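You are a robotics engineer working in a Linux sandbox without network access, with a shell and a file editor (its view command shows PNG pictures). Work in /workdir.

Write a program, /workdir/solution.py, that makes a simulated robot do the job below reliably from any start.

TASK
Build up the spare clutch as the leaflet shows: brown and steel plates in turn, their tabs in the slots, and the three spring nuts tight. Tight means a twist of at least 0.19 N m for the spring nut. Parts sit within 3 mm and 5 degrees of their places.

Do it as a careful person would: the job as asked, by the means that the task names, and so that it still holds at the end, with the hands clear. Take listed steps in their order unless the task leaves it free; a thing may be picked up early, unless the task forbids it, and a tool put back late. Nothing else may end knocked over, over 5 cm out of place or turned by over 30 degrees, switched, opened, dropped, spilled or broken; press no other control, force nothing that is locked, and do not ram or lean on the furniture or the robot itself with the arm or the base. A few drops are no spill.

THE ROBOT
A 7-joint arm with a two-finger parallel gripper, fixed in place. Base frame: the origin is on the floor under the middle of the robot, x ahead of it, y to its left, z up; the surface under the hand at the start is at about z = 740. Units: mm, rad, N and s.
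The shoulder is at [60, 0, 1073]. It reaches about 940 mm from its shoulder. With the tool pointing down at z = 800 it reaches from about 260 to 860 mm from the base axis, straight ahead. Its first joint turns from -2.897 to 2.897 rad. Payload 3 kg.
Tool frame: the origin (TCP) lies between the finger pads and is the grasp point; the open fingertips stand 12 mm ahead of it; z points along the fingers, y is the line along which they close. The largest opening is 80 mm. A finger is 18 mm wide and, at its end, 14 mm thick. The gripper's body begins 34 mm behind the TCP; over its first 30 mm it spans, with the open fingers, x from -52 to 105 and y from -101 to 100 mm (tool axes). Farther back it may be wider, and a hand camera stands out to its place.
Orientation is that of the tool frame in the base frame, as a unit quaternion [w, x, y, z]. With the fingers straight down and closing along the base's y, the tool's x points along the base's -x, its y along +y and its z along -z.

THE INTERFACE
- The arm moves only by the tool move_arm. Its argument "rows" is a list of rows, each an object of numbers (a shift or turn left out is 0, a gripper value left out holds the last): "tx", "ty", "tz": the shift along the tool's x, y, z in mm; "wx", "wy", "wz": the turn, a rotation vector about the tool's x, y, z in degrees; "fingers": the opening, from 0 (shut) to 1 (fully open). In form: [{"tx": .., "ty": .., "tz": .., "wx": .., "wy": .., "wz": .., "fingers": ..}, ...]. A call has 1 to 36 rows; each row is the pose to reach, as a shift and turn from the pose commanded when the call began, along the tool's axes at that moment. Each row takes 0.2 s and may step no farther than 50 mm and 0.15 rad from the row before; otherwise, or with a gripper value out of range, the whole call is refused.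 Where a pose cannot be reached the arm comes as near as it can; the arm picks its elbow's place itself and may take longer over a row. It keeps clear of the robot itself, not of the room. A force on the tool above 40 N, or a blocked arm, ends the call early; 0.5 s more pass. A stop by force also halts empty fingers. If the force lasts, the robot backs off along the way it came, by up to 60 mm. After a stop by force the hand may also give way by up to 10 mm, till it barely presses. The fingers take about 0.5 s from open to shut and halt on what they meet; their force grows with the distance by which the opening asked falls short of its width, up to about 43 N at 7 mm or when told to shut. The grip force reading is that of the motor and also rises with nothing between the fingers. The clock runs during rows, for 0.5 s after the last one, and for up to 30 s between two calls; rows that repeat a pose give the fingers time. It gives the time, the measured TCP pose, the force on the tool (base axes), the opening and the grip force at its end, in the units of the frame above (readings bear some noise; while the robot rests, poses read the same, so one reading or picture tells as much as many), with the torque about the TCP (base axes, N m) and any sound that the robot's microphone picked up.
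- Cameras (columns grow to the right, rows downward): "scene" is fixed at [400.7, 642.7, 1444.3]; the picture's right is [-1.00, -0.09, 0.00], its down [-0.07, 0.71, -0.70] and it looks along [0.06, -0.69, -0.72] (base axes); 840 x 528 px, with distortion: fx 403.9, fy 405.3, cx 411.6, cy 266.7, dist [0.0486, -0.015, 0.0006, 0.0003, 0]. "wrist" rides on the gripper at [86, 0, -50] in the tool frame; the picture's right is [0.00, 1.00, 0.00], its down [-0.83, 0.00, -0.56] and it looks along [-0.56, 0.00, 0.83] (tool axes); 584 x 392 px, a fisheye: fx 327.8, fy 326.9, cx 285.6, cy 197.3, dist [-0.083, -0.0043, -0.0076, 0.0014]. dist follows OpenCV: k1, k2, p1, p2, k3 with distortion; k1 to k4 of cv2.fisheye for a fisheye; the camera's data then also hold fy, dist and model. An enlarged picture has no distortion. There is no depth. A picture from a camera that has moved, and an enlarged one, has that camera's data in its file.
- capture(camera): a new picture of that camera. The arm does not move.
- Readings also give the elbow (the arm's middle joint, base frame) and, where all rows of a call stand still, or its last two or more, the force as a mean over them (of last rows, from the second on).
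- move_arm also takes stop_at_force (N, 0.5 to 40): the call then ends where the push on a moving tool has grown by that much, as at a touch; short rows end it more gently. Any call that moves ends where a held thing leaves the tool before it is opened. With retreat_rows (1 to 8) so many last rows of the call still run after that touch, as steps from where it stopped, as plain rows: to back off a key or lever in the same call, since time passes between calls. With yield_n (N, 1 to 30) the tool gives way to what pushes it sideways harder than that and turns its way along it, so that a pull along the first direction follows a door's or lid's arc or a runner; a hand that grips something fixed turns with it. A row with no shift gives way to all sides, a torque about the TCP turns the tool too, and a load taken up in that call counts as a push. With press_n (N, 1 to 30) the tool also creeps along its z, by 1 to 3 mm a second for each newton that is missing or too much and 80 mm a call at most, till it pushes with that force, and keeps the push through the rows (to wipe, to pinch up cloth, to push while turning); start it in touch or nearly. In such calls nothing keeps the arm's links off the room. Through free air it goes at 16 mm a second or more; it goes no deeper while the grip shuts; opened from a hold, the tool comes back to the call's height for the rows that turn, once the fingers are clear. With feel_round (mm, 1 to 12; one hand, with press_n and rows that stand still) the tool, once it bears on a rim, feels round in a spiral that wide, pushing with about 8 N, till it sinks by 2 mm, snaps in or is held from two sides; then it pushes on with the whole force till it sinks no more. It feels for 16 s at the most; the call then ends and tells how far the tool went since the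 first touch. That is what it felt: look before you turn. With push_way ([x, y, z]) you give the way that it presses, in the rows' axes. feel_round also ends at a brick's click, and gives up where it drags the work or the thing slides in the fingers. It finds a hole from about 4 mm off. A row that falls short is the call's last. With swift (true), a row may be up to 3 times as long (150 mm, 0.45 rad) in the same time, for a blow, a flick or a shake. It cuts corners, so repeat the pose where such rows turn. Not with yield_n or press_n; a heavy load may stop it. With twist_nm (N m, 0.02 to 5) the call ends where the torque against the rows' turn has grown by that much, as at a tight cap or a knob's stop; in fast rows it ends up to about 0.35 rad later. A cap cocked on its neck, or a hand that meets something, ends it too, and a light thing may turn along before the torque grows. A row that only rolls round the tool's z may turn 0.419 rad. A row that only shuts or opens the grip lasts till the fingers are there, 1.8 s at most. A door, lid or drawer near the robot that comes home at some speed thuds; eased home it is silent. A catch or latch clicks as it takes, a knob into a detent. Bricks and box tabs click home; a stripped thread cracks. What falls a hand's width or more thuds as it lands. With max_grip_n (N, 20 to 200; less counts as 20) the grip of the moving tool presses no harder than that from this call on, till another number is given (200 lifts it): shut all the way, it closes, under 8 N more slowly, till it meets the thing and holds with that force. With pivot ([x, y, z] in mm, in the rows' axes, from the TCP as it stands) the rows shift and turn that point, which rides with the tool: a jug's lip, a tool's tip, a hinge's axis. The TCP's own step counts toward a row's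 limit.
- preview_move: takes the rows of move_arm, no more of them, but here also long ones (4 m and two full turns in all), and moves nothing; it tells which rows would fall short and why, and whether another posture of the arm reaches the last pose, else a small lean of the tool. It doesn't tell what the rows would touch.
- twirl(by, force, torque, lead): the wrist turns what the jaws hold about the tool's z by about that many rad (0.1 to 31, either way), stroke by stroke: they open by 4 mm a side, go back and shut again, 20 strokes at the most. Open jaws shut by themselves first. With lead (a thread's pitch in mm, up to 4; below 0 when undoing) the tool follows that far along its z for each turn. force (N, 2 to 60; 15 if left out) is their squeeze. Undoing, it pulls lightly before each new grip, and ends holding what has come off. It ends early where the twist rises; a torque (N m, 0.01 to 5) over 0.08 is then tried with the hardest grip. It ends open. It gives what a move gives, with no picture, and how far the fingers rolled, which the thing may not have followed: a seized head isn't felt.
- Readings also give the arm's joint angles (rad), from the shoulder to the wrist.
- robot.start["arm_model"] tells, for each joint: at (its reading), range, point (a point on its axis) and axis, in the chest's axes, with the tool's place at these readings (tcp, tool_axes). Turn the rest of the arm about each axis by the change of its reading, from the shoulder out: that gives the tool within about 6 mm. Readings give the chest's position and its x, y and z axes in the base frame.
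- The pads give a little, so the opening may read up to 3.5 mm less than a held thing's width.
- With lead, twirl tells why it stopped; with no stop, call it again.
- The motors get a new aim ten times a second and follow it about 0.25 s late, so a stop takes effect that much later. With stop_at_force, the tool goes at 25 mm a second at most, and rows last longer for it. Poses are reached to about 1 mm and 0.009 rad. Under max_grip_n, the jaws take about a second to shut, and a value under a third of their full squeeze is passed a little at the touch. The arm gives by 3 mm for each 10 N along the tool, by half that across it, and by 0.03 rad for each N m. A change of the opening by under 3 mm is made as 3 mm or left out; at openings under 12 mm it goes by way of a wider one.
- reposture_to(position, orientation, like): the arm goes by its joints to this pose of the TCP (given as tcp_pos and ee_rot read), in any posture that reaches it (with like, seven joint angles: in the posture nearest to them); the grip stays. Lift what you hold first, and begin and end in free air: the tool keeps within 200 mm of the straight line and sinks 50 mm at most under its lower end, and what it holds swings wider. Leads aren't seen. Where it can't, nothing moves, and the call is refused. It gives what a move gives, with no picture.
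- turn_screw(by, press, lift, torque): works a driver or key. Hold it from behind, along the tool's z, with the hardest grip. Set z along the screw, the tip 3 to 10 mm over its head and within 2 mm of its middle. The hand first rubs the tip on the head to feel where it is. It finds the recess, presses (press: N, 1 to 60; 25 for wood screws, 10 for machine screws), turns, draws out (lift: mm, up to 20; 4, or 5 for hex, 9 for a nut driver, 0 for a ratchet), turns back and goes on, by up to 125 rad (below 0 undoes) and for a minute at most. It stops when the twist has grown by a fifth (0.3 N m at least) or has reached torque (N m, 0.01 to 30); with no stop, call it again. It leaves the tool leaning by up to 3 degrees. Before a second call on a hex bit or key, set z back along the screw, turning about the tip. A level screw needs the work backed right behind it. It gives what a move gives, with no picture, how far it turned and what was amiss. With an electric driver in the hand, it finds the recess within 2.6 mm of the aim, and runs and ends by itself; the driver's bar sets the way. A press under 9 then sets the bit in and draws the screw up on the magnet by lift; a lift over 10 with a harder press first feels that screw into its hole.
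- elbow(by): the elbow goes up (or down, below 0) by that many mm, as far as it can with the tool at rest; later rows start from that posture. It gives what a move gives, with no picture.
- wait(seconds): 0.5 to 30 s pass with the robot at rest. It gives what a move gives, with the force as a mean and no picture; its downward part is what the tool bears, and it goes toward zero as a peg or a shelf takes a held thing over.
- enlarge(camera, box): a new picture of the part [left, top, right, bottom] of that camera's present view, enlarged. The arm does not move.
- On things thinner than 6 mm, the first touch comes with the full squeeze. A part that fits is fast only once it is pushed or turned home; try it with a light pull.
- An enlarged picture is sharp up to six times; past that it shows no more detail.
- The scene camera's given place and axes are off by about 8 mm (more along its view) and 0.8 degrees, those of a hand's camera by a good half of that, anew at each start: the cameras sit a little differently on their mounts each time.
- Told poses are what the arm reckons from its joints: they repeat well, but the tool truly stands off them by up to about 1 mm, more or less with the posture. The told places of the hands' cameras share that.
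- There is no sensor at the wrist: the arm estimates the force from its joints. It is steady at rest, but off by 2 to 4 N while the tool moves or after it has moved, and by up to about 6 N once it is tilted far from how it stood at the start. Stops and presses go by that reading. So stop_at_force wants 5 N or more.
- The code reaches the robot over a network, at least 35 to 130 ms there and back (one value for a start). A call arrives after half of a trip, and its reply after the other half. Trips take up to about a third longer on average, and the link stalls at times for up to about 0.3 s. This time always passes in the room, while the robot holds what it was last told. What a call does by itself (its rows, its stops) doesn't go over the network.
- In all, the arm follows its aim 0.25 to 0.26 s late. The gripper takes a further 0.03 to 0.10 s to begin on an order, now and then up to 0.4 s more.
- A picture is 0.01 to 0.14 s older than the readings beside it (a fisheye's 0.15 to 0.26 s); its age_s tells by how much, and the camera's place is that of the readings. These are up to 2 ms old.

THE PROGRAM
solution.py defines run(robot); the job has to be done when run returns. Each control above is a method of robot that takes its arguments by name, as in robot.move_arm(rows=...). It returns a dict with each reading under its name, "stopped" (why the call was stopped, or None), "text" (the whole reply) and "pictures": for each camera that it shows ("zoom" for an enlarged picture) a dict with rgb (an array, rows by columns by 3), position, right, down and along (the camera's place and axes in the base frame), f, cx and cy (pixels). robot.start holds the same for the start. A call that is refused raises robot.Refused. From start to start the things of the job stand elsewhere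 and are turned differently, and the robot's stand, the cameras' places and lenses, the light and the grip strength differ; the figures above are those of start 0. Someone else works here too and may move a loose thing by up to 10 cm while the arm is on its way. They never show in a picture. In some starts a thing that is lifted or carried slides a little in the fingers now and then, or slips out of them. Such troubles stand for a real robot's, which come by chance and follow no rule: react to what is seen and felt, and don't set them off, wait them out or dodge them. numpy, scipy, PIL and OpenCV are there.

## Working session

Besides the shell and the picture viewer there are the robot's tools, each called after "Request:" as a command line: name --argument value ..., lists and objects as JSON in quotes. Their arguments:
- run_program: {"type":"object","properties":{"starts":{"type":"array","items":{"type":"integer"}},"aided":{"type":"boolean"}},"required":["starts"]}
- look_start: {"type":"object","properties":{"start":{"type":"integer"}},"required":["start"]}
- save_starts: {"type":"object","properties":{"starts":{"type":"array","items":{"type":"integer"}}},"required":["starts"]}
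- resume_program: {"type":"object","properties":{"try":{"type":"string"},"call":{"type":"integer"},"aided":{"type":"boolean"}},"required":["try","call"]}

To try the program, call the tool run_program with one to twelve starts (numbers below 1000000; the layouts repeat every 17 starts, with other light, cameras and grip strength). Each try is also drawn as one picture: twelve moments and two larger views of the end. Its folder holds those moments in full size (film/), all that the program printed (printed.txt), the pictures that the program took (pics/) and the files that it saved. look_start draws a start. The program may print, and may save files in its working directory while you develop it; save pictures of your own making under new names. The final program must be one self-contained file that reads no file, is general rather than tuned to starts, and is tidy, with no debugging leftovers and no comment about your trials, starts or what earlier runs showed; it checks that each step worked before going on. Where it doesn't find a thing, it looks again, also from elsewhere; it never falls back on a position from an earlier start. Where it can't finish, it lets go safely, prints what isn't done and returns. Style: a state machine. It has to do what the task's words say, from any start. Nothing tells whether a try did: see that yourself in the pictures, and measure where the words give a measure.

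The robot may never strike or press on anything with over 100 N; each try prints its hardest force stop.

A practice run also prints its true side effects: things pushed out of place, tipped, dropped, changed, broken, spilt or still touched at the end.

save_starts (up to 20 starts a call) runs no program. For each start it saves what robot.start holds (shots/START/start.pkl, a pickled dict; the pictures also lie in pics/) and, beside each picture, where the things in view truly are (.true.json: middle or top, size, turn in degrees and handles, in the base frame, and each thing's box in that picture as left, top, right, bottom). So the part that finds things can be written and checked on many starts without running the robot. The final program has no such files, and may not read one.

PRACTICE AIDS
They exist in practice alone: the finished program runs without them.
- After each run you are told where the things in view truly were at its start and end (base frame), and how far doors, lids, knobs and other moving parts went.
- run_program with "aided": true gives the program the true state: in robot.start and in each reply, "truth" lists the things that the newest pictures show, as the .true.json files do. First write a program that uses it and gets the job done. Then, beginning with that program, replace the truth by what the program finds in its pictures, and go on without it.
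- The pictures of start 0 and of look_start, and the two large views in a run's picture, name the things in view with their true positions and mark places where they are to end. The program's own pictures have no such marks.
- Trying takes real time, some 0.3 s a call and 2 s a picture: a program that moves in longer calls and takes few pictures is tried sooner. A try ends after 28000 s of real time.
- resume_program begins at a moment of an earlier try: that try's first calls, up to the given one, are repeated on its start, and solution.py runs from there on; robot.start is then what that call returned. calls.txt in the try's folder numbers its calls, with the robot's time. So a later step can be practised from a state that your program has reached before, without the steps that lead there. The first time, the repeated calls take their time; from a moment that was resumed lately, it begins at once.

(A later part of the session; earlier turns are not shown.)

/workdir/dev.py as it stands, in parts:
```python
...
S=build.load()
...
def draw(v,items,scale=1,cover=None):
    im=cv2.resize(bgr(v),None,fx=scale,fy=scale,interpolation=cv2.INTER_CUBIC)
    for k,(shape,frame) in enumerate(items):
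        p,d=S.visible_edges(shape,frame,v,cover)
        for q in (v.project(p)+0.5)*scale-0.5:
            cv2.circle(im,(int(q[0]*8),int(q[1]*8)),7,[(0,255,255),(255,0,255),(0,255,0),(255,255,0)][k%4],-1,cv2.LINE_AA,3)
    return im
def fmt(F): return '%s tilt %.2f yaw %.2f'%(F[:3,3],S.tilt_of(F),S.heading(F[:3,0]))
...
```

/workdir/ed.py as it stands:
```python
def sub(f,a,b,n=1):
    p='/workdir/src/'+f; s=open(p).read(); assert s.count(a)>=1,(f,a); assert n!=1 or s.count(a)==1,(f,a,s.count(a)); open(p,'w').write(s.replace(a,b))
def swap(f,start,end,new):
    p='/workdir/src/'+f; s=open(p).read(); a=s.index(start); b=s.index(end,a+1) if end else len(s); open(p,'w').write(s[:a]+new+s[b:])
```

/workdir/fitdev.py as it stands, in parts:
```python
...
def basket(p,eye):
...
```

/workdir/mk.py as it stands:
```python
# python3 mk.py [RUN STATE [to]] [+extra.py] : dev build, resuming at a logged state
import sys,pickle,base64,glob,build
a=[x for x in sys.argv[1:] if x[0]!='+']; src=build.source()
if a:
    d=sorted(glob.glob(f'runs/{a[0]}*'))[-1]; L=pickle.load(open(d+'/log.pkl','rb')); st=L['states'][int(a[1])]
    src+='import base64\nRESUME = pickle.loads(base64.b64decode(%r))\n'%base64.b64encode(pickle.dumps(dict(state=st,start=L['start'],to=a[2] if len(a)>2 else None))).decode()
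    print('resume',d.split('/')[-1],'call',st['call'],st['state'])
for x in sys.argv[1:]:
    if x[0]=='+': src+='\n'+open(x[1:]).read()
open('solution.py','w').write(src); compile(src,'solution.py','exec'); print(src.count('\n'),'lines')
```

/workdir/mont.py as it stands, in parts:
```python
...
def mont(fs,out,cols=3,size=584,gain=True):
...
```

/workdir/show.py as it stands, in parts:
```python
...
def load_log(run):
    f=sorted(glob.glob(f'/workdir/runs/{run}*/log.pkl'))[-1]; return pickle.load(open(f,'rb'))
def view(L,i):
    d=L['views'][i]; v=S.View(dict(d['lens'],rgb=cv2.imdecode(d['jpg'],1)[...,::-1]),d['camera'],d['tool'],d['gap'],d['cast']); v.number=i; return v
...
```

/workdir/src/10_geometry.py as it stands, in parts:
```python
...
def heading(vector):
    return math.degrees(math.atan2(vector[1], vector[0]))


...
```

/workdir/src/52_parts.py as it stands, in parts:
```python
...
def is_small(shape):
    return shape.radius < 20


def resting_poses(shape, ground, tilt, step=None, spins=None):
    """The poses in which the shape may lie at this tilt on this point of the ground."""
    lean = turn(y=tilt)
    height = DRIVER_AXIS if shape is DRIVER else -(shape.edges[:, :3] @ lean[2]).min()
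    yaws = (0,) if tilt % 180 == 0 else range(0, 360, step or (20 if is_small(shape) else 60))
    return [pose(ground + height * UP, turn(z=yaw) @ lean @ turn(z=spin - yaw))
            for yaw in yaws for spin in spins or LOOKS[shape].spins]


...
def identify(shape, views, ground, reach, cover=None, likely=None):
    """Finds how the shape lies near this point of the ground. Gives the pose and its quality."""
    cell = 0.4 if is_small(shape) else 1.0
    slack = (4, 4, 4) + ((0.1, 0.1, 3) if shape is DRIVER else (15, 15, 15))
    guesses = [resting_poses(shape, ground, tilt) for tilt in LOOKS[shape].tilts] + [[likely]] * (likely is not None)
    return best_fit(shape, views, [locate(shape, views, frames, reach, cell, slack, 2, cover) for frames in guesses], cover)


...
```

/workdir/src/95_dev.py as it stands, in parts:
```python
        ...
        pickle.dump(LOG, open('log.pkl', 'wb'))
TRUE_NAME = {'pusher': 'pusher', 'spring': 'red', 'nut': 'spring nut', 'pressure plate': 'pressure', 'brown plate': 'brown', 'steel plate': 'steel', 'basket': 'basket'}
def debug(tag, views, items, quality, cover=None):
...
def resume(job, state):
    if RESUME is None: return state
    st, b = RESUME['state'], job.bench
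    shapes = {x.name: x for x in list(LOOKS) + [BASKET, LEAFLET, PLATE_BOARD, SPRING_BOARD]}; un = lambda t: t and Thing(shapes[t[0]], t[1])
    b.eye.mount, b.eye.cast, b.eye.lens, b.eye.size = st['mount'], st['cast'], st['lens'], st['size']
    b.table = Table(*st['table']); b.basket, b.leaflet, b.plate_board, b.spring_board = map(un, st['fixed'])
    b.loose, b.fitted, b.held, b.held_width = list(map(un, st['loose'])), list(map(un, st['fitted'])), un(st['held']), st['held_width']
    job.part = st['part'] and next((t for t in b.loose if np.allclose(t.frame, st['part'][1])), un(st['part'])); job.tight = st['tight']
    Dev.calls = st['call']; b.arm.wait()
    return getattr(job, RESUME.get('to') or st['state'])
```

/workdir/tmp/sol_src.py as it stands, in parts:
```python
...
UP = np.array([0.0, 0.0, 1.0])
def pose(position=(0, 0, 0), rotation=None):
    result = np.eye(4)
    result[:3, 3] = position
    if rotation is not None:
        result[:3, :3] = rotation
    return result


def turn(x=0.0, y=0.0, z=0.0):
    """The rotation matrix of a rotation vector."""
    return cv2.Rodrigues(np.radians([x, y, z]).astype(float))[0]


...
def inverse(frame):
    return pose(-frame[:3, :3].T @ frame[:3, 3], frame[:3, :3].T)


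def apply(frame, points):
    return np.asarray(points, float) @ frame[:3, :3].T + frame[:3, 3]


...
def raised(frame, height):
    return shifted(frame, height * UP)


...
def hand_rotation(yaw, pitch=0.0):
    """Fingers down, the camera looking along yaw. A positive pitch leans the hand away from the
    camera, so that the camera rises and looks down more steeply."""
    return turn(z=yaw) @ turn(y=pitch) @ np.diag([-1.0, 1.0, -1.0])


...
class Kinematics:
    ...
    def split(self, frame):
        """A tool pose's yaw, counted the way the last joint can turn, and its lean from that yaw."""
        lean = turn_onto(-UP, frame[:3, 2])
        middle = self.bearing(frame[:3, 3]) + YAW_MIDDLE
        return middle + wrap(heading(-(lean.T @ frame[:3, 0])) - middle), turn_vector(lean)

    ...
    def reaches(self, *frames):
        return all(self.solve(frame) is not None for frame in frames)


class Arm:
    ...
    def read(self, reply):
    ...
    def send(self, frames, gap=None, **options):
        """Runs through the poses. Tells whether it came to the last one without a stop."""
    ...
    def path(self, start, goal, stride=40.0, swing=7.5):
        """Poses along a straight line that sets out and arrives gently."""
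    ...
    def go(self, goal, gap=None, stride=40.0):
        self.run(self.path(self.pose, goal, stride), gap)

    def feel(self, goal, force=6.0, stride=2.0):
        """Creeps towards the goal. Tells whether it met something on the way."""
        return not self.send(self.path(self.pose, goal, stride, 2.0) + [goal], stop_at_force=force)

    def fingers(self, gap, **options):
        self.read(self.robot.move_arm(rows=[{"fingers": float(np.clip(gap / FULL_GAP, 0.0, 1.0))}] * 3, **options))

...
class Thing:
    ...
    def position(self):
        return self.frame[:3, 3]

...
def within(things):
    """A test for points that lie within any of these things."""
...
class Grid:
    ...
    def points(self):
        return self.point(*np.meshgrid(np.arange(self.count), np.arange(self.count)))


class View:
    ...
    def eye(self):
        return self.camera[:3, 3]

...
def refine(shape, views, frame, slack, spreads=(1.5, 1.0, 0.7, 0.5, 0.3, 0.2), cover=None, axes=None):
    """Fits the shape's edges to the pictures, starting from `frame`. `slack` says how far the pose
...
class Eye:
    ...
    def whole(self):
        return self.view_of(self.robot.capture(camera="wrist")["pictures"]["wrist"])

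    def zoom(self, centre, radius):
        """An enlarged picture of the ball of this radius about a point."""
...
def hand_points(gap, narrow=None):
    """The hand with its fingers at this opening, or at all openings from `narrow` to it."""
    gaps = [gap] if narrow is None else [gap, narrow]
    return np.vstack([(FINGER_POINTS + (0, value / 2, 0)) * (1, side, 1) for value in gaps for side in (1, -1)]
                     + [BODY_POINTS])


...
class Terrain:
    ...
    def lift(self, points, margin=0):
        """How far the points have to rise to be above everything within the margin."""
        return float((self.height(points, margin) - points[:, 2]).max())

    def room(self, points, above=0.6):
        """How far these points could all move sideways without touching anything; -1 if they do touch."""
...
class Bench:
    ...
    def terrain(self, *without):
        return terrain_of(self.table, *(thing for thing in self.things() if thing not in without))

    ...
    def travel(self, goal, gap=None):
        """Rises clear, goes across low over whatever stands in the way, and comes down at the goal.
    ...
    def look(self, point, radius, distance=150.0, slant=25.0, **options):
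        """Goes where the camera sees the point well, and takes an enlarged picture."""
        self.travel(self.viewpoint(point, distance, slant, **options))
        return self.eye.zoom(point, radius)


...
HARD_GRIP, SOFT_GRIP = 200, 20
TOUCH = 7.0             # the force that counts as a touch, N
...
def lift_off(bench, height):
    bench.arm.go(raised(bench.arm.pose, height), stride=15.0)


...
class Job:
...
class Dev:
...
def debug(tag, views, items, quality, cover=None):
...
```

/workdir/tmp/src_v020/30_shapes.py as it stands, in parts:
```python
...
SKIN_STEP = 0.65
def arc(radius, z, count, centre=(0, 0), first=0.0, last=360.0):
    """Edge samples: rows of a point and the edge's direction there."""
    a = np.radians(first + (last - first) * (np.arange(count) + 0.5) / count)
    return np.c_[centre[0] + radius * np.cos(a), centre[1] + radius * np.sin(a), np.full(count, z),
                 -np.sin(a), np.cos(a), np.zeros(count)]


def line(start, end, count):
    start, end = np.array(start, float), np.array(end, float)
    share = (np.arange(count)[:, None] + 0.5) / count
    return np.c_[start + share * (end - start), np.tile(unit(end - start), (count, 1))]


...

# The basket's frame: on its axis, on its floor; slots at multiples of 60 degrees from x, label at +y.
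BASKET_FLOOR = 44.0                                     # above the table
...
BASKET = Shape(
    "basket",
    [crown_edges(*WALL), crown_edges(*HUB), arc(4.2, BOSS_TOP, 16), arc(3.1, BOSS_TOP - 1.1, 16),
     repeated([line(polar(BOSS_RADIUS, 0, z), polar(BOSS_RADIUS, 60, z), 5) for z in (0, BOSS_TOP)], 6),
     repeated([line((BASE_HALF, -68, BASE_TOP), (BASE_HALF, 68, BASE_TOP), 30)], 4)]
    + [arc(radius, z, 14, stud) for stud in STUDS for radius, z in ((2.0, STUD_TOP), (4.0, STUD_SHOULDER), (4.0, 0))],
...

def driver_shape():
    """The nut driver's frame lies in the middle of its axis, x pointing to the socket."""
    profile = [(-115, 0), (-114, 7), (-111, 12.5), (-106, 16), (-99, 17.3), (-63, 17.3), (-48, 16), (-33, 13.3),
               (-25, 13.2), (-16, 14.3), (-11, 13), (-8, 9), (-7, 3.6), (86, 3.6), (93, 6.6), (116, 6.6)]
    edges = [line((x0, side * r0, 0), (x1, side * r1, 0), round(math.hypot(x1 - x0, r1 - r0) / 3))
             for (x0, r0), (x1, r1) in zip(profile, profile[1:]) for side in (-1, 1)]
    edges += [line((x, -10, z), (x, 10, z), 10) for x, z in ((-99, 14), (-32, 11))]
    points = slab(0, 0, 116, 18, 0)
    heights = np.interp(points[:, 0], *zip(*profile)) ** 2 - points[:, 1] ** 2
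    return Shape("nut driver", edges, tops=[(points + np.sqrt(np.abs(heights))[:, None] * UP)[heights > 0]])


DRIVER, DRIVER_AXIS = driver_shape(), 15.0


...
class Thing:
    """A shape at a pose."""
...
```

View /workdir/tmp/m.png

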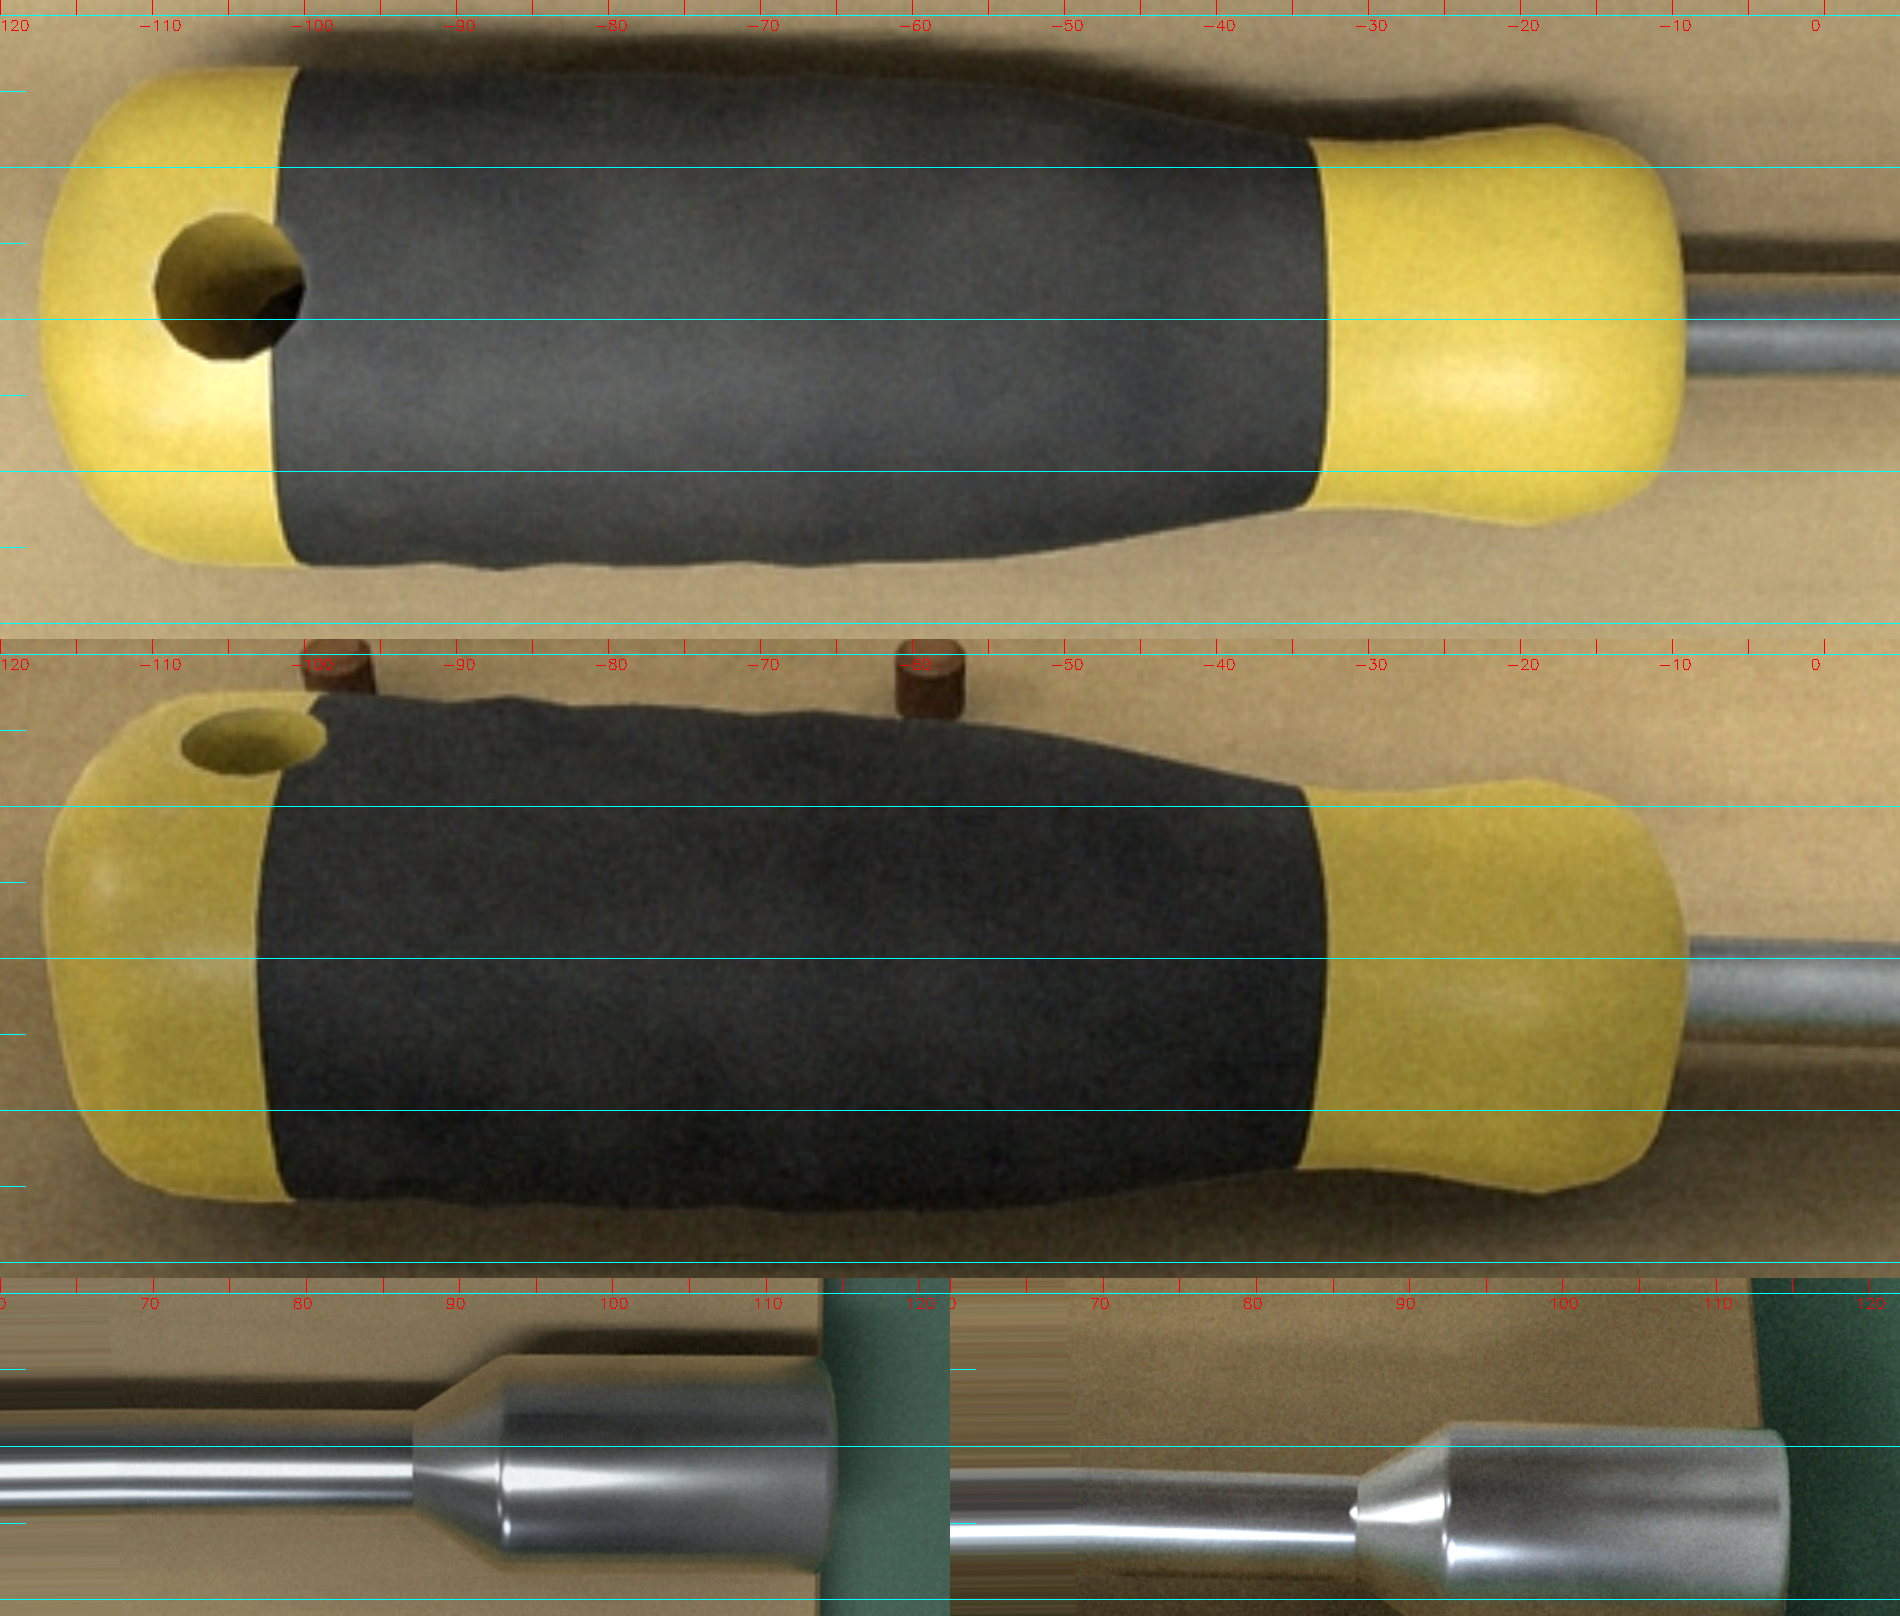

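```bash
cd /workdir && rm -rf tmp/src_v021 && cp -r src tmp/src_v021 && grep -n "DRIVER" src/*.py | grep -v "^src/30"; sed -n '/^class Thing/,$p' src/30_shapes.py; python3 - <<'E'
from ed import *
swap('30_shapes.py','def driver_shape():','DRIVER, DRIVER_AXIS','''# The nut driver's frame: in the middle of its axis, z pointing from the socket to the handle.
DRIVER_HALF, SOCKET_RADIUS, HANDLE_RADIUS = 115.2, 7.2, 16.4
DRIVER = Turned(
    "nut driver",
    [(-DRIVER_HALF, 0), (-DRIVER_HALF + 0.1, SOCKET_RADIUS - 0.4), (-114.6, SOCKET_RADIUS), (-94.2, SOCKET_RADIUS),
     (-88.2, 3.3), (8.2, 3.3), (8.6, 7.5), (10.8, 11.2), (14, 12.6), (17.8, 13.2), (26.8, 12.1), (32.8, 12.2), (53.8, 15.5),
     (65.8, 16.1), (85.8, HANDLE_RADIUS), (105.8, 16.3), (110, 14.6), (113.5, 10.5), (115, 5), (DRIVER_HALF, 0)],
    [-114.9, -94.2, -88.2, 32.5, 99.5])
''')
sub('30_shapes.py','DRIVER, DRIVER_AXIS = driver_shape(), 15.0\n','')
sub('30_shapes.py','''# The basket's frame: on its axis''','''class Turned(Shape):
    """A body that is round about its z axis: pairs of a height and its radius there, and the heights
    at which an edge or a change of colour runs round it."""

    def __init__(self, name, profile, rings):
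        self.heights, self.radii = np.array(profile, float).T
        super().__init__(name, [arc(self.radius_at(z), z, 20) for z in rings], self.holds, depth=120.0)
        self.radius = np.abs(self.heights).max()

    def radius_at(self, z):
        return np.interp(z, self.heights, self.radii)

    def holds(self, points):
        return np.hypot(points[..., 0], points[..., 1]) < self.radius_at(points[..., 2]) - 0.15

    def meridian(self, spacing):
        """Rows of a height, the radius there and how fast that grows."""
        return np.vstack([line((z0, r0, 0), (z1, r1, 0), math.ceil(math.hypot(z1 - z0, r1 - r0) / spacing))
                          for (z0, r0), (z1, r1) in itertools.pairwise(zip(self.heights, self.radii))])[:, [0, 1, 3, 4]]

    @functools.cached_property
    def skin(self):
        return np.vstack([arc(radius, z, math.ceil(2 * math.pi * radius / SKIN_STEP))[:, :3]
                          for z, radius, _, _ in self.meridian(SKIN_STEP)])

    def outlines(self, eye):
        z, radius, rise, spread = self.meridian(2.5).T
        cosine = (radius + spread / rise * (eye[2] - z)) / math.hypot(*eye[:2])
        edges = [self.edges]
        for side in (-1, 1):
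            angle = math.radians(heading(eye)) + side * np.arccos(np.clip(cosine, -1, 1))
            x, y = np.cos(angle), np.sin(angle)
            edges.append(np.c_[radius * x, radius * y, z, spread * x, spread * y, rise][abs(cosine) < 0.9])
        return np.vstack(edges)


# The basket's frame: on its axis''')
E
python3 --version; grep -n "^def \|^class " src/10_geometry.py; grep -n "pairwise" src/*.py | head -3; cat runs/025_start27/printed.txt | head -2 | cut -c1-100
```

```text
src/52_parts.py:16:    DRIVER: Looks((0.2, -0.95), (0.14, 0.3), (0, 12), (0,), range(0, 360, 3)),
src/52_parts.py:32:    height = DRIVER_AXIS if shape is DRIVER else -(shape.edges[:, :3] @ lean[2]).min()
src/52_parts.py:68:    slack = (4, 4, 4) + ((0.1, 0.1, 3) if shape is DRIVER else (15, 15, 15))
src/57_find.py:29:            frame, quality = identify(shape, [views[index]] + others[:2], ground, 30 if shape is DRIVER else 12,
src/65_setup.py:117:    return collections.Counter([DRIVER] + [step.shape for step in STEPS]) - collections.Counter(t.shape for t in known)
src/90_job.py:73:        for shape in set(missing(bench)) - {DRIVER}:
src/90_job.py:83:        if not self.places or not set(missing(self.bench)) - {DRIVER}:
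src/90_job.py:120:        others = [other for other in bench.loose if other is not part and other.shape is not DRIVER]
class Thing:
    """A shape at a pose."""

    def __init__(self, shape, frame):
        self.shape, self.frame = shape, frame

    @property
    def position(self):
        return self.frame[:3, 3]

    @property
    def axis(self):
        return self.frame[:3, 2]

    def skin(self, every=1):
        return apply(self.frame, self.shape.skin[::every])


def within(things):
    """A test for points that lie within any of these things."""
    def test(points):
        inside = np.zeros(points.shape[:-1], bool)
        for thing in things:
            local = apply(inverse(thing.frame), points)
            near = ((local > thing.shape.bounds[0]) & (local < thing.shape.bounds[1])).all(axis=-1)
            inside[near] |= thing.shape.inside(local[near])
        return inside
    return test


Python 3.13.15
19:def pose(position=(0, 0, 0), rotation=None):
27:def turn(x=0.0, y=0.0, z=0.0):
32:def turn_vector(rotation):
36:def turn_onto(source, target):
43:def inverse(frame):
47:def apply(frame, points):
51:def shifted(frame, shift):
55:def raised(frame, height):
59:def unit(vector):
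63:def angle_between(a, b):
67:def heading(vector):
71:def polar(radius, angle, z=0.0):
75:def wrap(angle, period=360.0):
79:def tilt_of(frame):
83:def flat_distance(a, b):
87:def hand_rotation(yaw, pitch=0.0):
93:class Setback(Exception):
src/30_shapes.py:128:                          for (z0, r0), (z1, r1) in itertools.pairwise(zip(self.heights, self.radii))])[:, [0, 1, 3, 4]]
[0] probe step 13 call 588 t 1275 cpu 0
0 [{'name': 'yellow nut driver', 'centre': [663.0, -26.0, 764.0], 'size': [229.0, 34.0, 30.0], 'yaw'
```

```bash
cd /workdir && python3 - <<'E'
from ed import *
sub('52_parts.py','(0, 12), (0,), range(0, 360, 3)),','(0, 12), (87.6,), (0,)),')
sub('52_parts.py','height = DRIVER_AXIS if shape is DRIVER else -(shape','height = -(shape')
sub('52_parts.py','step or (20 if is_small(shape) else 60))','step or (3 if shape is DRIVER else 20 if is_small(shape) else 60))')
sub('52_parts.py','((0.1, 0.1, 3) if shape is DRIVER else (15, 15, 15))','((3, 3, 3) if shape is DRIVER else (15, 15, 15))')
sub('30_shapes.py','"""Rows of a height, the radius there and how fast that grows."""','"""Samples of the profile: rows of a height and a radius, and the direction in which it runs."""')
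# old logs keep the driver with x towards the socket
sub('95_dev.py',"un = lambda t: t and Thing(shapes[t[0]], t[1])","un = lambda t: t and Thing(shapes[t[0]], t[1] @ pose(rotation=turn(y=-87.6)) if t[0] == 'nut driver' and abs(t[1][2, 2]) > 0.99 and not st['held'] else t[1])")
sub('95_dev.py',"    job.part = st['part']","    b.basket = Thing(BASKET, pose(b.basket.position, turn(z=heading(b.basket.frame[:, 0]))))\n    job.part = st['part']")
sub('95_dev.py',"'basket': 'basket'}","'basket': 'basket', 'nut driver': 'driver'}")
E
python3 - <<'E'
from show import *
L=load_log('025_start27'); V=[view(L,i) for i in range(8)]
t=time.time()
F,q=S.identify(S.DRIVER,[V[3],V[0]],np.array([650,-12,749.]),30); print(fmt(F),S.heading(-F[:3,2]),q,time.time()-t)
F,q=S.refine(S.DRIVER,V,F,(4,4,4,3,3,3)); print(fmt(F),S.heading(-F[:3,2]),q,len(S.DRIVER.skin))
for v in V: print(S.refine(S.DRIVER,[v],F,(.01,)*6,(0.3,0.2))[1])
mont([draw(v,[(S.DRIVER,F)]) for v in V],'tmp/m.png',4,500,gain=False)
E
```

```text
[662.7  -25.07 759.72] tilt 87.22 yaw 41.62 -45.60582720313899 0.6472073558402383 1.563007116317749
[662.35 -25.31 760.48] tilt 87.57 yaw 41.50 -46.07765157601097 0.5370565488181003 33574
0.673041028013048
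0.4455911746766539
0.49343991309426266
0.6105934468783897
0.3974006221865664
0.42259814268783114
0.4233527851654726
0.4368178241695551
```

View /workdir/tmp/m.png

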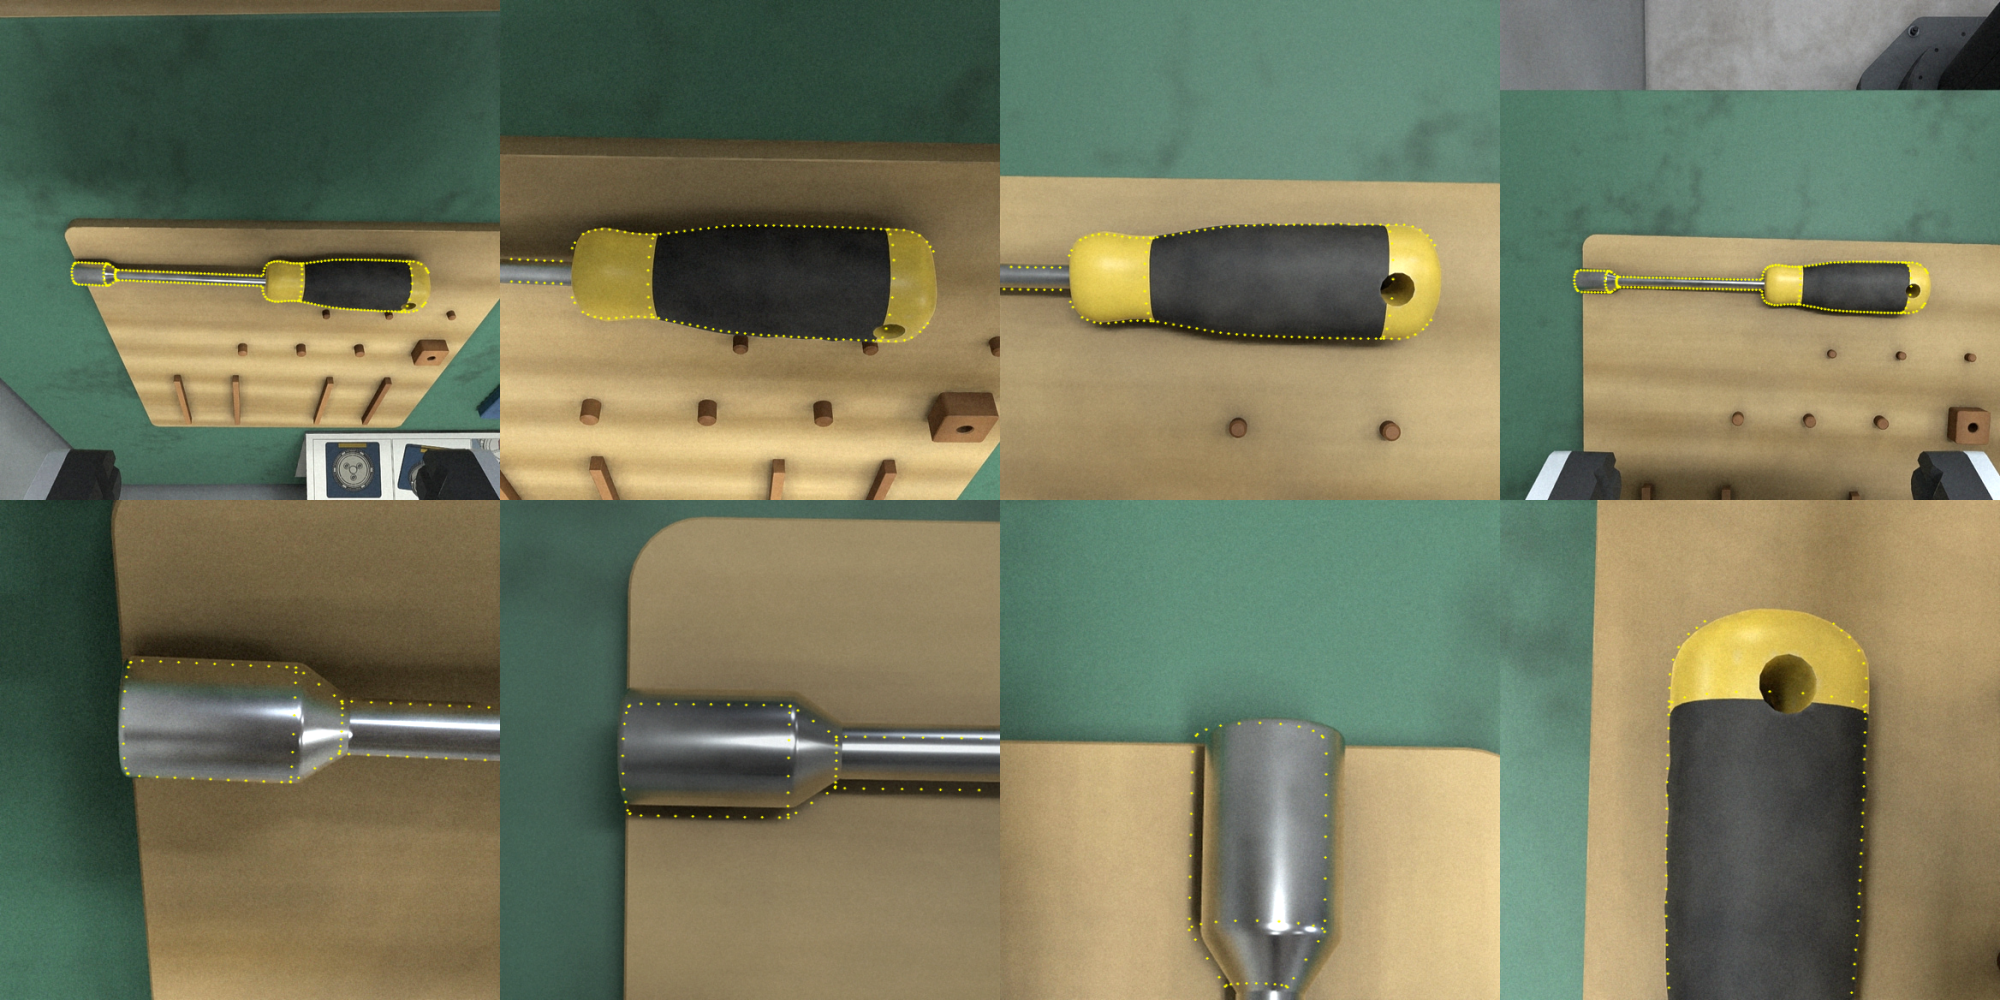

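```bash
cd /workdir && cat > tmp/x_drv.py <<'E'
def show(bench, tag, scene=False):
    arm = bench.arm
    v = bench.eye.whole(); t = [t for t in Dev.truth if 'driver' in t['name']]
    if scene:
        r = arm.robot.capture(camera='scene'); t = t or [t for t in r['truth'] if 'driver' in t['name']]
    s = ''
    if t:
        c, h = np.array(t[0]['centre']), np.array(t[0]['handles'][0]); loc = apply(inverse(arm.pose), np.array([c, h]))
        s = 'centre in tool %s alpha %.1f tilt %s yaw %s' % (loc[0].round(1), math.degrees(math.atan2(loc[0][0], loc[0][2])), t[0]['tilt'], t[0]['yaw'])
    print(tag, 'v%d' % v.number, 'gap', arm.gap, 'F', arm.force, arm.reply['torque'], arm.position, s)
def probe(job):
    bench, arm = job.bench, job.bench.arm
    d = next(t for t in bench.loose if t.shape is DRIVER)
    views = []
    for _ in range(2):
        views.append(bench.look(apply(d.frame, 30 * UP), 130, 260, 15, avoid=[v.eye for v in views], target=d))
    F, q = refine(DRIVER, views, d.frame, (4, 4, 4, 3, 3, 3), (3, 2, 1.5, 1, .7, .5, .3)); debug('drv', views, [(DRIVER, F)], q)
    bench.loose.remove(d)
    h = heading(F[:, 2])
    for pitch in (55, 50, 45, 40):
        tool = pose(apply(F, 92 * UP), hand_rotation(h, pitch))
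        print(pitch, bench.terrain().room(apply(tool, hand_points(50.0))), bench.terrain().lift(apply(tool, hand_points(50.0))), bench.reaches(tool), within([Thing(DRIVER, F)])(apply(tool, hand_points(50.0))).sum())
    tool = pose(apply(F, 92 * UP), hand_rotation(h, 48))
    bench.travel(raised(tool, 50), 50.0); show(bench, 'above')
    arm.feel(tool, TOUCH); arm.fingers(0, max_grip_n=HARD_GRIP); show(bench, 'gripped')
    lift_off(bench, 30); show(bench, 'up 30')
    lift_off(bench, 60); show(bench, 'up 90')
    lift_off(bench, 170); show(bench, 'up 260', True)
    arm.go(pose(arm.position, hand_rotation(h, 0))); show(bench, 'hand down', True)
    arm.go(pose(arm.position, hand_rotation(h, -42))); show(bench, 'hand -42', True)
Job.probe = probe
E
python3 mk.py 021_start27 107 probe +tmp/x_drv.py
```

```text
resume 021_start27 call 587 finish
2403 lines
```

Request:
resume_program --try "021_start27" --call 587 --aided true

```text
start 27: the program ran to its end; ended at 1311 s after 23 calls; force stops 0; side effects: cl driver is still touched; picture: runs/026_start27/film.png
truly, at the start (base frame, mm): clutch basket middle [539.0, 326.0, 785.0], turned -44.0 degrees; brown friction plate middle [257.0, 386.0, 758.0], turned -53.0 degrees; steel clutch plate middle [170.0, 503.0, 758.0], turned -53.0 degrees; brown friction plate middle [287.0, 590.0, 758.0], turned -53.0 degrees; steel clutch plate middle [374.0, 473.0, 758.0], turned -53.0 degrees; brown friction plate middle [830.0, 78.0, 758.0], turned -46.0 degrees; clutch pusher middle [579.0, 95.0, 756.0], turned -59.0 degrees; pressure plate middle [708.0, 190.0, 767.0], turned -159.0 degrees; red clutch spring middle [746.0, 14.0, 758.0], turned -157.0 degrees; red clutch spring middle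 [790.0, 4.0, 758.0], turned 109.0 degrees; red clutch spring middle [561.0, 16.0, 749.0], turned 154.0 degrees; spring nut middle [622.0, 83.0, 754.0], turned -60.0 degrees; spring nut middle [634.0, 267.0, 745.0], turned 9.0 degrees; spring nut middle [550.0, 75.0, 754.0], turned -128.0 degrees; clutch plate board middle [272.0, 488.0, 748.0], turned -53.0 degrees
truly, at the end (base frame, mm): clutch basket middle [537.0, 326.0, 785.0], turned -44.0 degrees; brown friction plate middle [536.0, 326.0, 785.0], turned -104.0 degrees; brown friction plate middle [536.0, 326.0, 790.0], turned -105.0 degrees; brown friction plate middle [537.0, 326.0, 795.0], turned 76.0 degrees; pressure plate middle [536.0, 326.0, 806.0], turned -164.0 degrees; red clutch spring middle [543.0, 304.0, 809.0], turned -19.0 degrees; red clutch spring middle [551.0, 341.0, 809.0], turned 124.0 degrees; red clutch spring middle [515.0, 331.0, 809.0], turned 112.0 degrees; spring nut middle [552.0, 342.0, 823.0], turned -27.0 degrees; spring nut middle [515.0, 331.0, 823.0], turned -68.0 degrees; spring nut middle [543.0, 305.0, 823.0], turned -56.0 degrees; yellow nut driver middle [596.0, 42.0, 932.0], turned 170.0 degrees; clutch spring board middle [724.0, 81.0, 750.0], turned -46.0 degrees
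[0] probe step 13 call 588 t 1275 cpu 1
    #0 drv nut driver v1 q 0.62 [661.5 -25.7 761. ] tilt 87.7 yaw -45.0 err [-1.5  0.3 -3. ] tilt 0 yaw -46.0
55 -1 6.547384158996465 True 0
50 -1 0.8049115600559844 True 0
45 8 -1.5287411067589574 True 0
40 8 -1.4003617070699192 True 0
above v2 gap 50.2 F [ 1.94 -0.51  0.77] [0.01, 0.09, 0.03] [598.7  40.9 814.1] centre in tool [ 24.6   0.3 102.5] alpha 13.5 tilt 0 yaw -46.0
gripped v3 gap 33.1 F [3.24 0.89 0.39] [0.04, 0.18, -0.06] [598.4  40.9 765.1] centre in tool [61.2 -0.1 70. ] alpha 41.2 tilt 0 yaw -46.0
up 30 v4 gap 33.1 F [ 1.47 -0.37 -0.63] [0.15, 0.22, -0.12] [597.9  41.2 795. ] centre in tool [61.5  0.5 69.6] alpha 41.5 tilt 0 yaw -46.0
up 90 v5 gap 33.1 F [ 2.67 -0.04 -2.1 ] [0.12, 0.23, -0.16] [597.7  40.6 854.8] centre in tool [60.7 -0.1 69.9] alpha 41.0 tilt 0 yaw -46.0
up 260 v6 gap 33.1 F [ 1.3   1.35 -2.4 ] [0.01, 0.18, -0.06] [ 597.5   41.  1025. ] centre in tool [60.8 -0.2 70.4] alpha 40.8 tilt 0 yaw -46.0
hand down v7 gap 33.1 F [ 1.3   1.42 -2.18] [-0.14, 0.33, -0.05] [ 597.5   41.4 1025.2] centre in tool [61.3 -0.  70.3] alpha 41.1 tilt 48 yaw -46.0
hand -42 v8 gap 33.1 F [ 0.67  2.   -2.46] [-0.03, 0.12, 0.08] [ 597.6   41.  1024.9] centre in tool [60.7  0.1 70.3] alpha 40.8 tilt 90 yaw 169.0
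```

```bash
cd /workdir && tail -2 runs/026_start27/calls.txt && python3 - <<'E'
s=open('tmp/x_drv.py').read()
open('tmp/x_show.py','w').write(s[:s.index('def probe')])
E
cat > tmp/x_drv2.py <<'E'
def probe(job):
    bench, arm = job.bench, job.bench.arm
    d = next(t for t in bench.loose if t.shape is DRIVER); bench.loose.remove(d)
    h = arm.kinematics.split(arm.pose)[0]
    spot = apply(bench.spring_board.frame, (60, -115, 0)); L = 92 + DRIVER_HALF
    start = pose(spot + L * UP, hand_rotation(h, -41))
    arm.go(raised(start, 12))
    print(arm.feel(raised(start, -8), 8.0), arm.position - start[:3, 3], arm.force)
    show(bench, 'touch')
    p = arm.position.copy()
    for pitch in (-30, -20, -10, 0):
        arm.send(arm.path(arm.pose, pose(p, hand_rotation(h, pitch)), 10, 3.0) + [pose(p, hand_rotation(h, pitch))] * 2)
        show(bench, 'pitch %d' % pitch)
    lift_off(bench, 30); show(bench, 'lifted', True)
    bench.eye.zoom(apply(arm.pose, (0, 0, L - 10)), 40)
    bench.eye.zoom(apply(arm.pose, (0, 0, L / 2)), 70)
Job.probe = probe
E
python3 mk.py 021_start27 107 probe +tmp/x_show.py +tmp/x_drv2.py
```

```text
609 1311.3 s capture
610 1311.3 s capture
resume 021_start27 call 587 finish
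2400 lines
```

Request:
resume_program --try "026_start27" --call 610 --aided true

```text
start 27: the program ran to its end; ended at 1327 s after 17 calls; force stops 0; side effects: cl driver is still touched; picture: runs/027_start27/film.png
truly, at the start (base frame, mm): clutch basket middle [539.0, 326.0, 785.0], turned -44.0 degrees; brown friction plate middle [257.0, 386.0, 758.0], turned -53.0 degrees; steel clutch plate middle [170.0, 503.0, 758.0], turned -53.0 degrees; brown friction plate middle [287.0, 590.0, 758.0], turned -53.0 degrees; steel clutch plate middle [374.0, 473.0, 758.0], turned -53.0 degrees; brown friction plate middle [830.0, 78.0, 758.0], turned -46.0 degrees; clutch pusher middle [579.0, 95.0, 756.0], turned -59.0 degrees; pressure plate middle [708.0, 190.0, 767.0], turned -159.0 degrees; red clutch spring middle [746.0, 14.0, 758.0], turned -157.0 degrees; red clutch spring middle [790.0, 4.0, 758.0], turned 109.0 degrees; red clutch spring middle [561.0, 16.0, 749.0], turned 154.0 degrees; spring nut middle [622.0, 83.0, 754.0], turned -60.0 degrees; spring nut middle [634.0, 267.0, 745.0], turned 9.0 degrees; spring nut middle [550.0, 75.0, 754.0], turned -128.0 degrees; clutch plate board middle [272.0, 488.0, 748.0], turned -53.0 degrees
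truly, at the end (base frame, mm): clutch basket middle [537.0, 326.0, 785.0], turned -44.0 degrees; brown friction plate middle [537.0, 326.0, 795.0], turned 76.0 degrees; pressure plate middle [536.0, 326.0, 806.0], turned -164.0 degrees; red clutch spring middle [543.0, 304.0, 809.0], turned -19.0 degrees; red clutch spring middle [551.0, 341.0, 809.0], turned 124.0 degrees; red clutch spring middle [515.0, 331.0, 809.0], turned 112.0 degrees; spring nut middle [552.0, 342.0, 823.0], turned -27.0 degrees; spring nut middle [515.0, 331.0, 823.0], turned -68.0 degrees; spring nut middle [543.0, 305.0, 823.0], turned -56.0 degrees; yellow nut driver middle [723.0, -84.0, 915.0], turned -46.0 degrees; clutch spring board middle [724.0, 81.0, 750.0], turned -46.0 degrees
[0] probe step 13 call 588 t 1312 cpu 0
True [0.59 0.49 1.33] [ 0.8  2.6 -0.6]
touch v0 gap 33.1 F [ 0.8  2.6 -0.6] [0.0, 0.23, 0.29] [682.8 -42.  956.9] centre in tool [61.2  0.1 69.9] alpha 41.2 tilt 89 yaw -39.0
pitch -30 v1 gap 33.1 F [ 0.24  1.85 -2.63] [-0.08, 0.08, -0.01] [682.7 -42.3 956.5] centre in tool [58.4 -0.6 72. ] alpha 39.1 tilt 80 yaw -47.0
pitch -20 v2 gap 33.1 F [ 1.04  2.05 -1.75] [-0.14, 0.11, -0.01] [682.6 -42.  957. ] centre in tool [58.5 -0.6 72.3] alpha 39.0 tilt 71 yaw -45.0
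pitch -10 v3 gap 33.1 F [ 0.58  1.26 -1.21] [0.06, 0.15, 0.04] [682.8 -42.  957. ] centre in tool [58.1 -0.5 72. ] alpha 38.9 tilt 60 yaw -46.0
pitch 0 v4 gap 33.1 F [ 0.22  1.07 -2.37] [0.19, 0.1, -0.08] [682.8 -42.  957.1] centre in tool [58.9 -0.5 72.1] alpha 39.3 tilt 50 yaw -46.0
lifted v5 gap 33.1 F [ 2.06  0.33 -3.07] [0.05, 0.25, -0.11] [682.5 -42.3 987.4] centre in tool [58.2 -0.2 72.4] alpha 38.8 tilt 51 yaw -46.0
```

```bash
cd /workdir && python3 - <<'E'
s=open('tmp/x_drv2.py').read()
s=s.replace("    p = arm.position.copy()\n","    p = arm.position - 4 * UP\n    arm.go(pose(p, hand_rotation(h, -41)), stride=2.0); show(bench, 'pressed')\n")
open('tmp/x_drv2.py','w').write(s)
E
python3 mk.py 021_start27 107 probe +tmp/x_show.py +tmp/x_drv2.py
```

```text
resume 021_start27 call 587 finish
2401 lines
```

Request:
resume_program --try "026_start27" --call 610 --aided true

```text
start 27: the program ran to its end; ended at 1329 s after 19 calls; force stops 0; side effects: cl driver is still touched; picture: runs/028_start27/film.png
truly, at the start (base frame, mm): clutch basket middle [539.0, 326.0, 785.0], turned -44.0 degrees; brown friction plate middle [257.0, 386.0, 758.0], turned -53.0 degrees; steel clutch plate middle [170.0, 503.0, 758.0], turned -53.0 degrees; brown friction plate middle [287.0, 590.0, 758.0], turned -53.0 degrees; steel clutch plate middle [374.0, 473.0, 758.0], turned -53.0 degrees; brown friction plate middle [830.0, 78.0, 758.0], turned -46.0 degrees; clutch pusher middle [579.0, 95.0, 756.0], turned -59.0 degrees; pressure plate middle [708.0, 190.0, 767.0], turned -159.0 degrees; red clutch spring middle [746.0, 14.0, 758.0], turned -157.0 degrees; red clutch spring middle [790.0, 4.0, 758.0], turned 109.0 degrees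; red clutch spring middle [561.0, 16.0, 749.0], turned 154.0 degrees; spring nut middle [622.0, 83.0, 754.0], turned -60.0 degrees; spring nut middle [634.0, 267.0, 745.0], turned 9.0 degrees; spring nut middle [550.0, 75.0, 754.0], turned -128.0 degrees; clutch plate board middle [272.0, 488.0, 748.0], turned -53.0 degrees
truly, at the end (base frame, mm): clutch basket middle [537.0, 326.0, 785.0], turned -44.0 degrees; brown friction plate middle [537.0, 326.0, 795.0], turned 76.0 degrees; pressure plate middle [536.0, 326.0, 806.0], turned -164.0 degrees; red clutch spring middle [543.0, 304.0, 809.0], turned -19.0 degrees; red clutch spring middle [551.0, 341.0, 809.0], turned 124.0 degrees; red clutch spring middle [515.0, 331.0, 809.0], turned 112.0 degrees; spring nut middle [552.0, 342.0, 823.0], turned -27.0 degrees; spring nut middle [515.0, 331.0, 823.0], turned -68.0 degrees; spring nut middle [543.0, 305.0, 823.0], turned -56.0 degrees; yellow nut driver middle [682.0, -42.0, 882.0], turned 140.0 degrees; clutch spring board middle [724.0, 81.0, 750.0], turned -46.0 degrees
[0] probe step 13 call 588 t 1312 cpu 1
True [0.29 0.29 1.23] [ 1.2  0.8 -0.7]
touch v0 gap 33.1 F [ 1.2  0.8 -0.7] [0.02, 0.23, 0.25] [682.5 -42.2 956.8] centre in tool [60.6  0.2 70.2] alpha 40.8 tilt 90 yaw -63.0
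pressed v1 gap 33.1 F [0.27 1.07 7.85] [0.08, 0.52, 0.29] [682.5 -42.7 956.8] centre in tool [60.4 -0.1 70.5] alpha 40.6 tilt 90 yaw -56.0
pitch -30 v2 gap 33.1 F [-1.53  0.81 15.12] [-0.2, 0.24, 0.01] [682.9 -42.7 956.3] centre in tool [46.2 -0.4 79.9] alpha 30.0 tilt 90 yaw -152.0
pitch -20 v3 gap 33.1 F [-0.01  0.5  20.34] [-0.21, 0.58, 0.1] [682.9 -42.7 955.4] centre in tool [31.7  0.5 85.7] alpha 20.3 tilt 90 yaw 155.0
pitch -10 v4 gap 33.1 F [-1.25  0.94 20.59] [-0.01, 0.37, 0.05] [683.1 -42.  954.3] centre in tool [16.5  0.2 88.8] alpha 10.5 tilt 90 yaw 174.0
pitch 0 v5 gap 33.1 F [-0.38  0.26 22.82] [-0.15, 0.23, -0.01] [682.3 -42.7 952.6] centre in tool [ 1.9  0.1 88.6] alpha 1.2 tilt 91 yaw 131.0
lifted v6 gap 33.1 F [ 1.03  1.36 -2.14] [-0.07, 0.16, -0.16] [681.2 -41.4 971.2] centre in tool [ 1.4  0.3 89.2] alpha 0.9 tilt 91 yaw 140.0
```

```bash
cd /workdir && python3 show.py 028_start27 3 640 v2-4 v6-8
```

```text
(no output)
```

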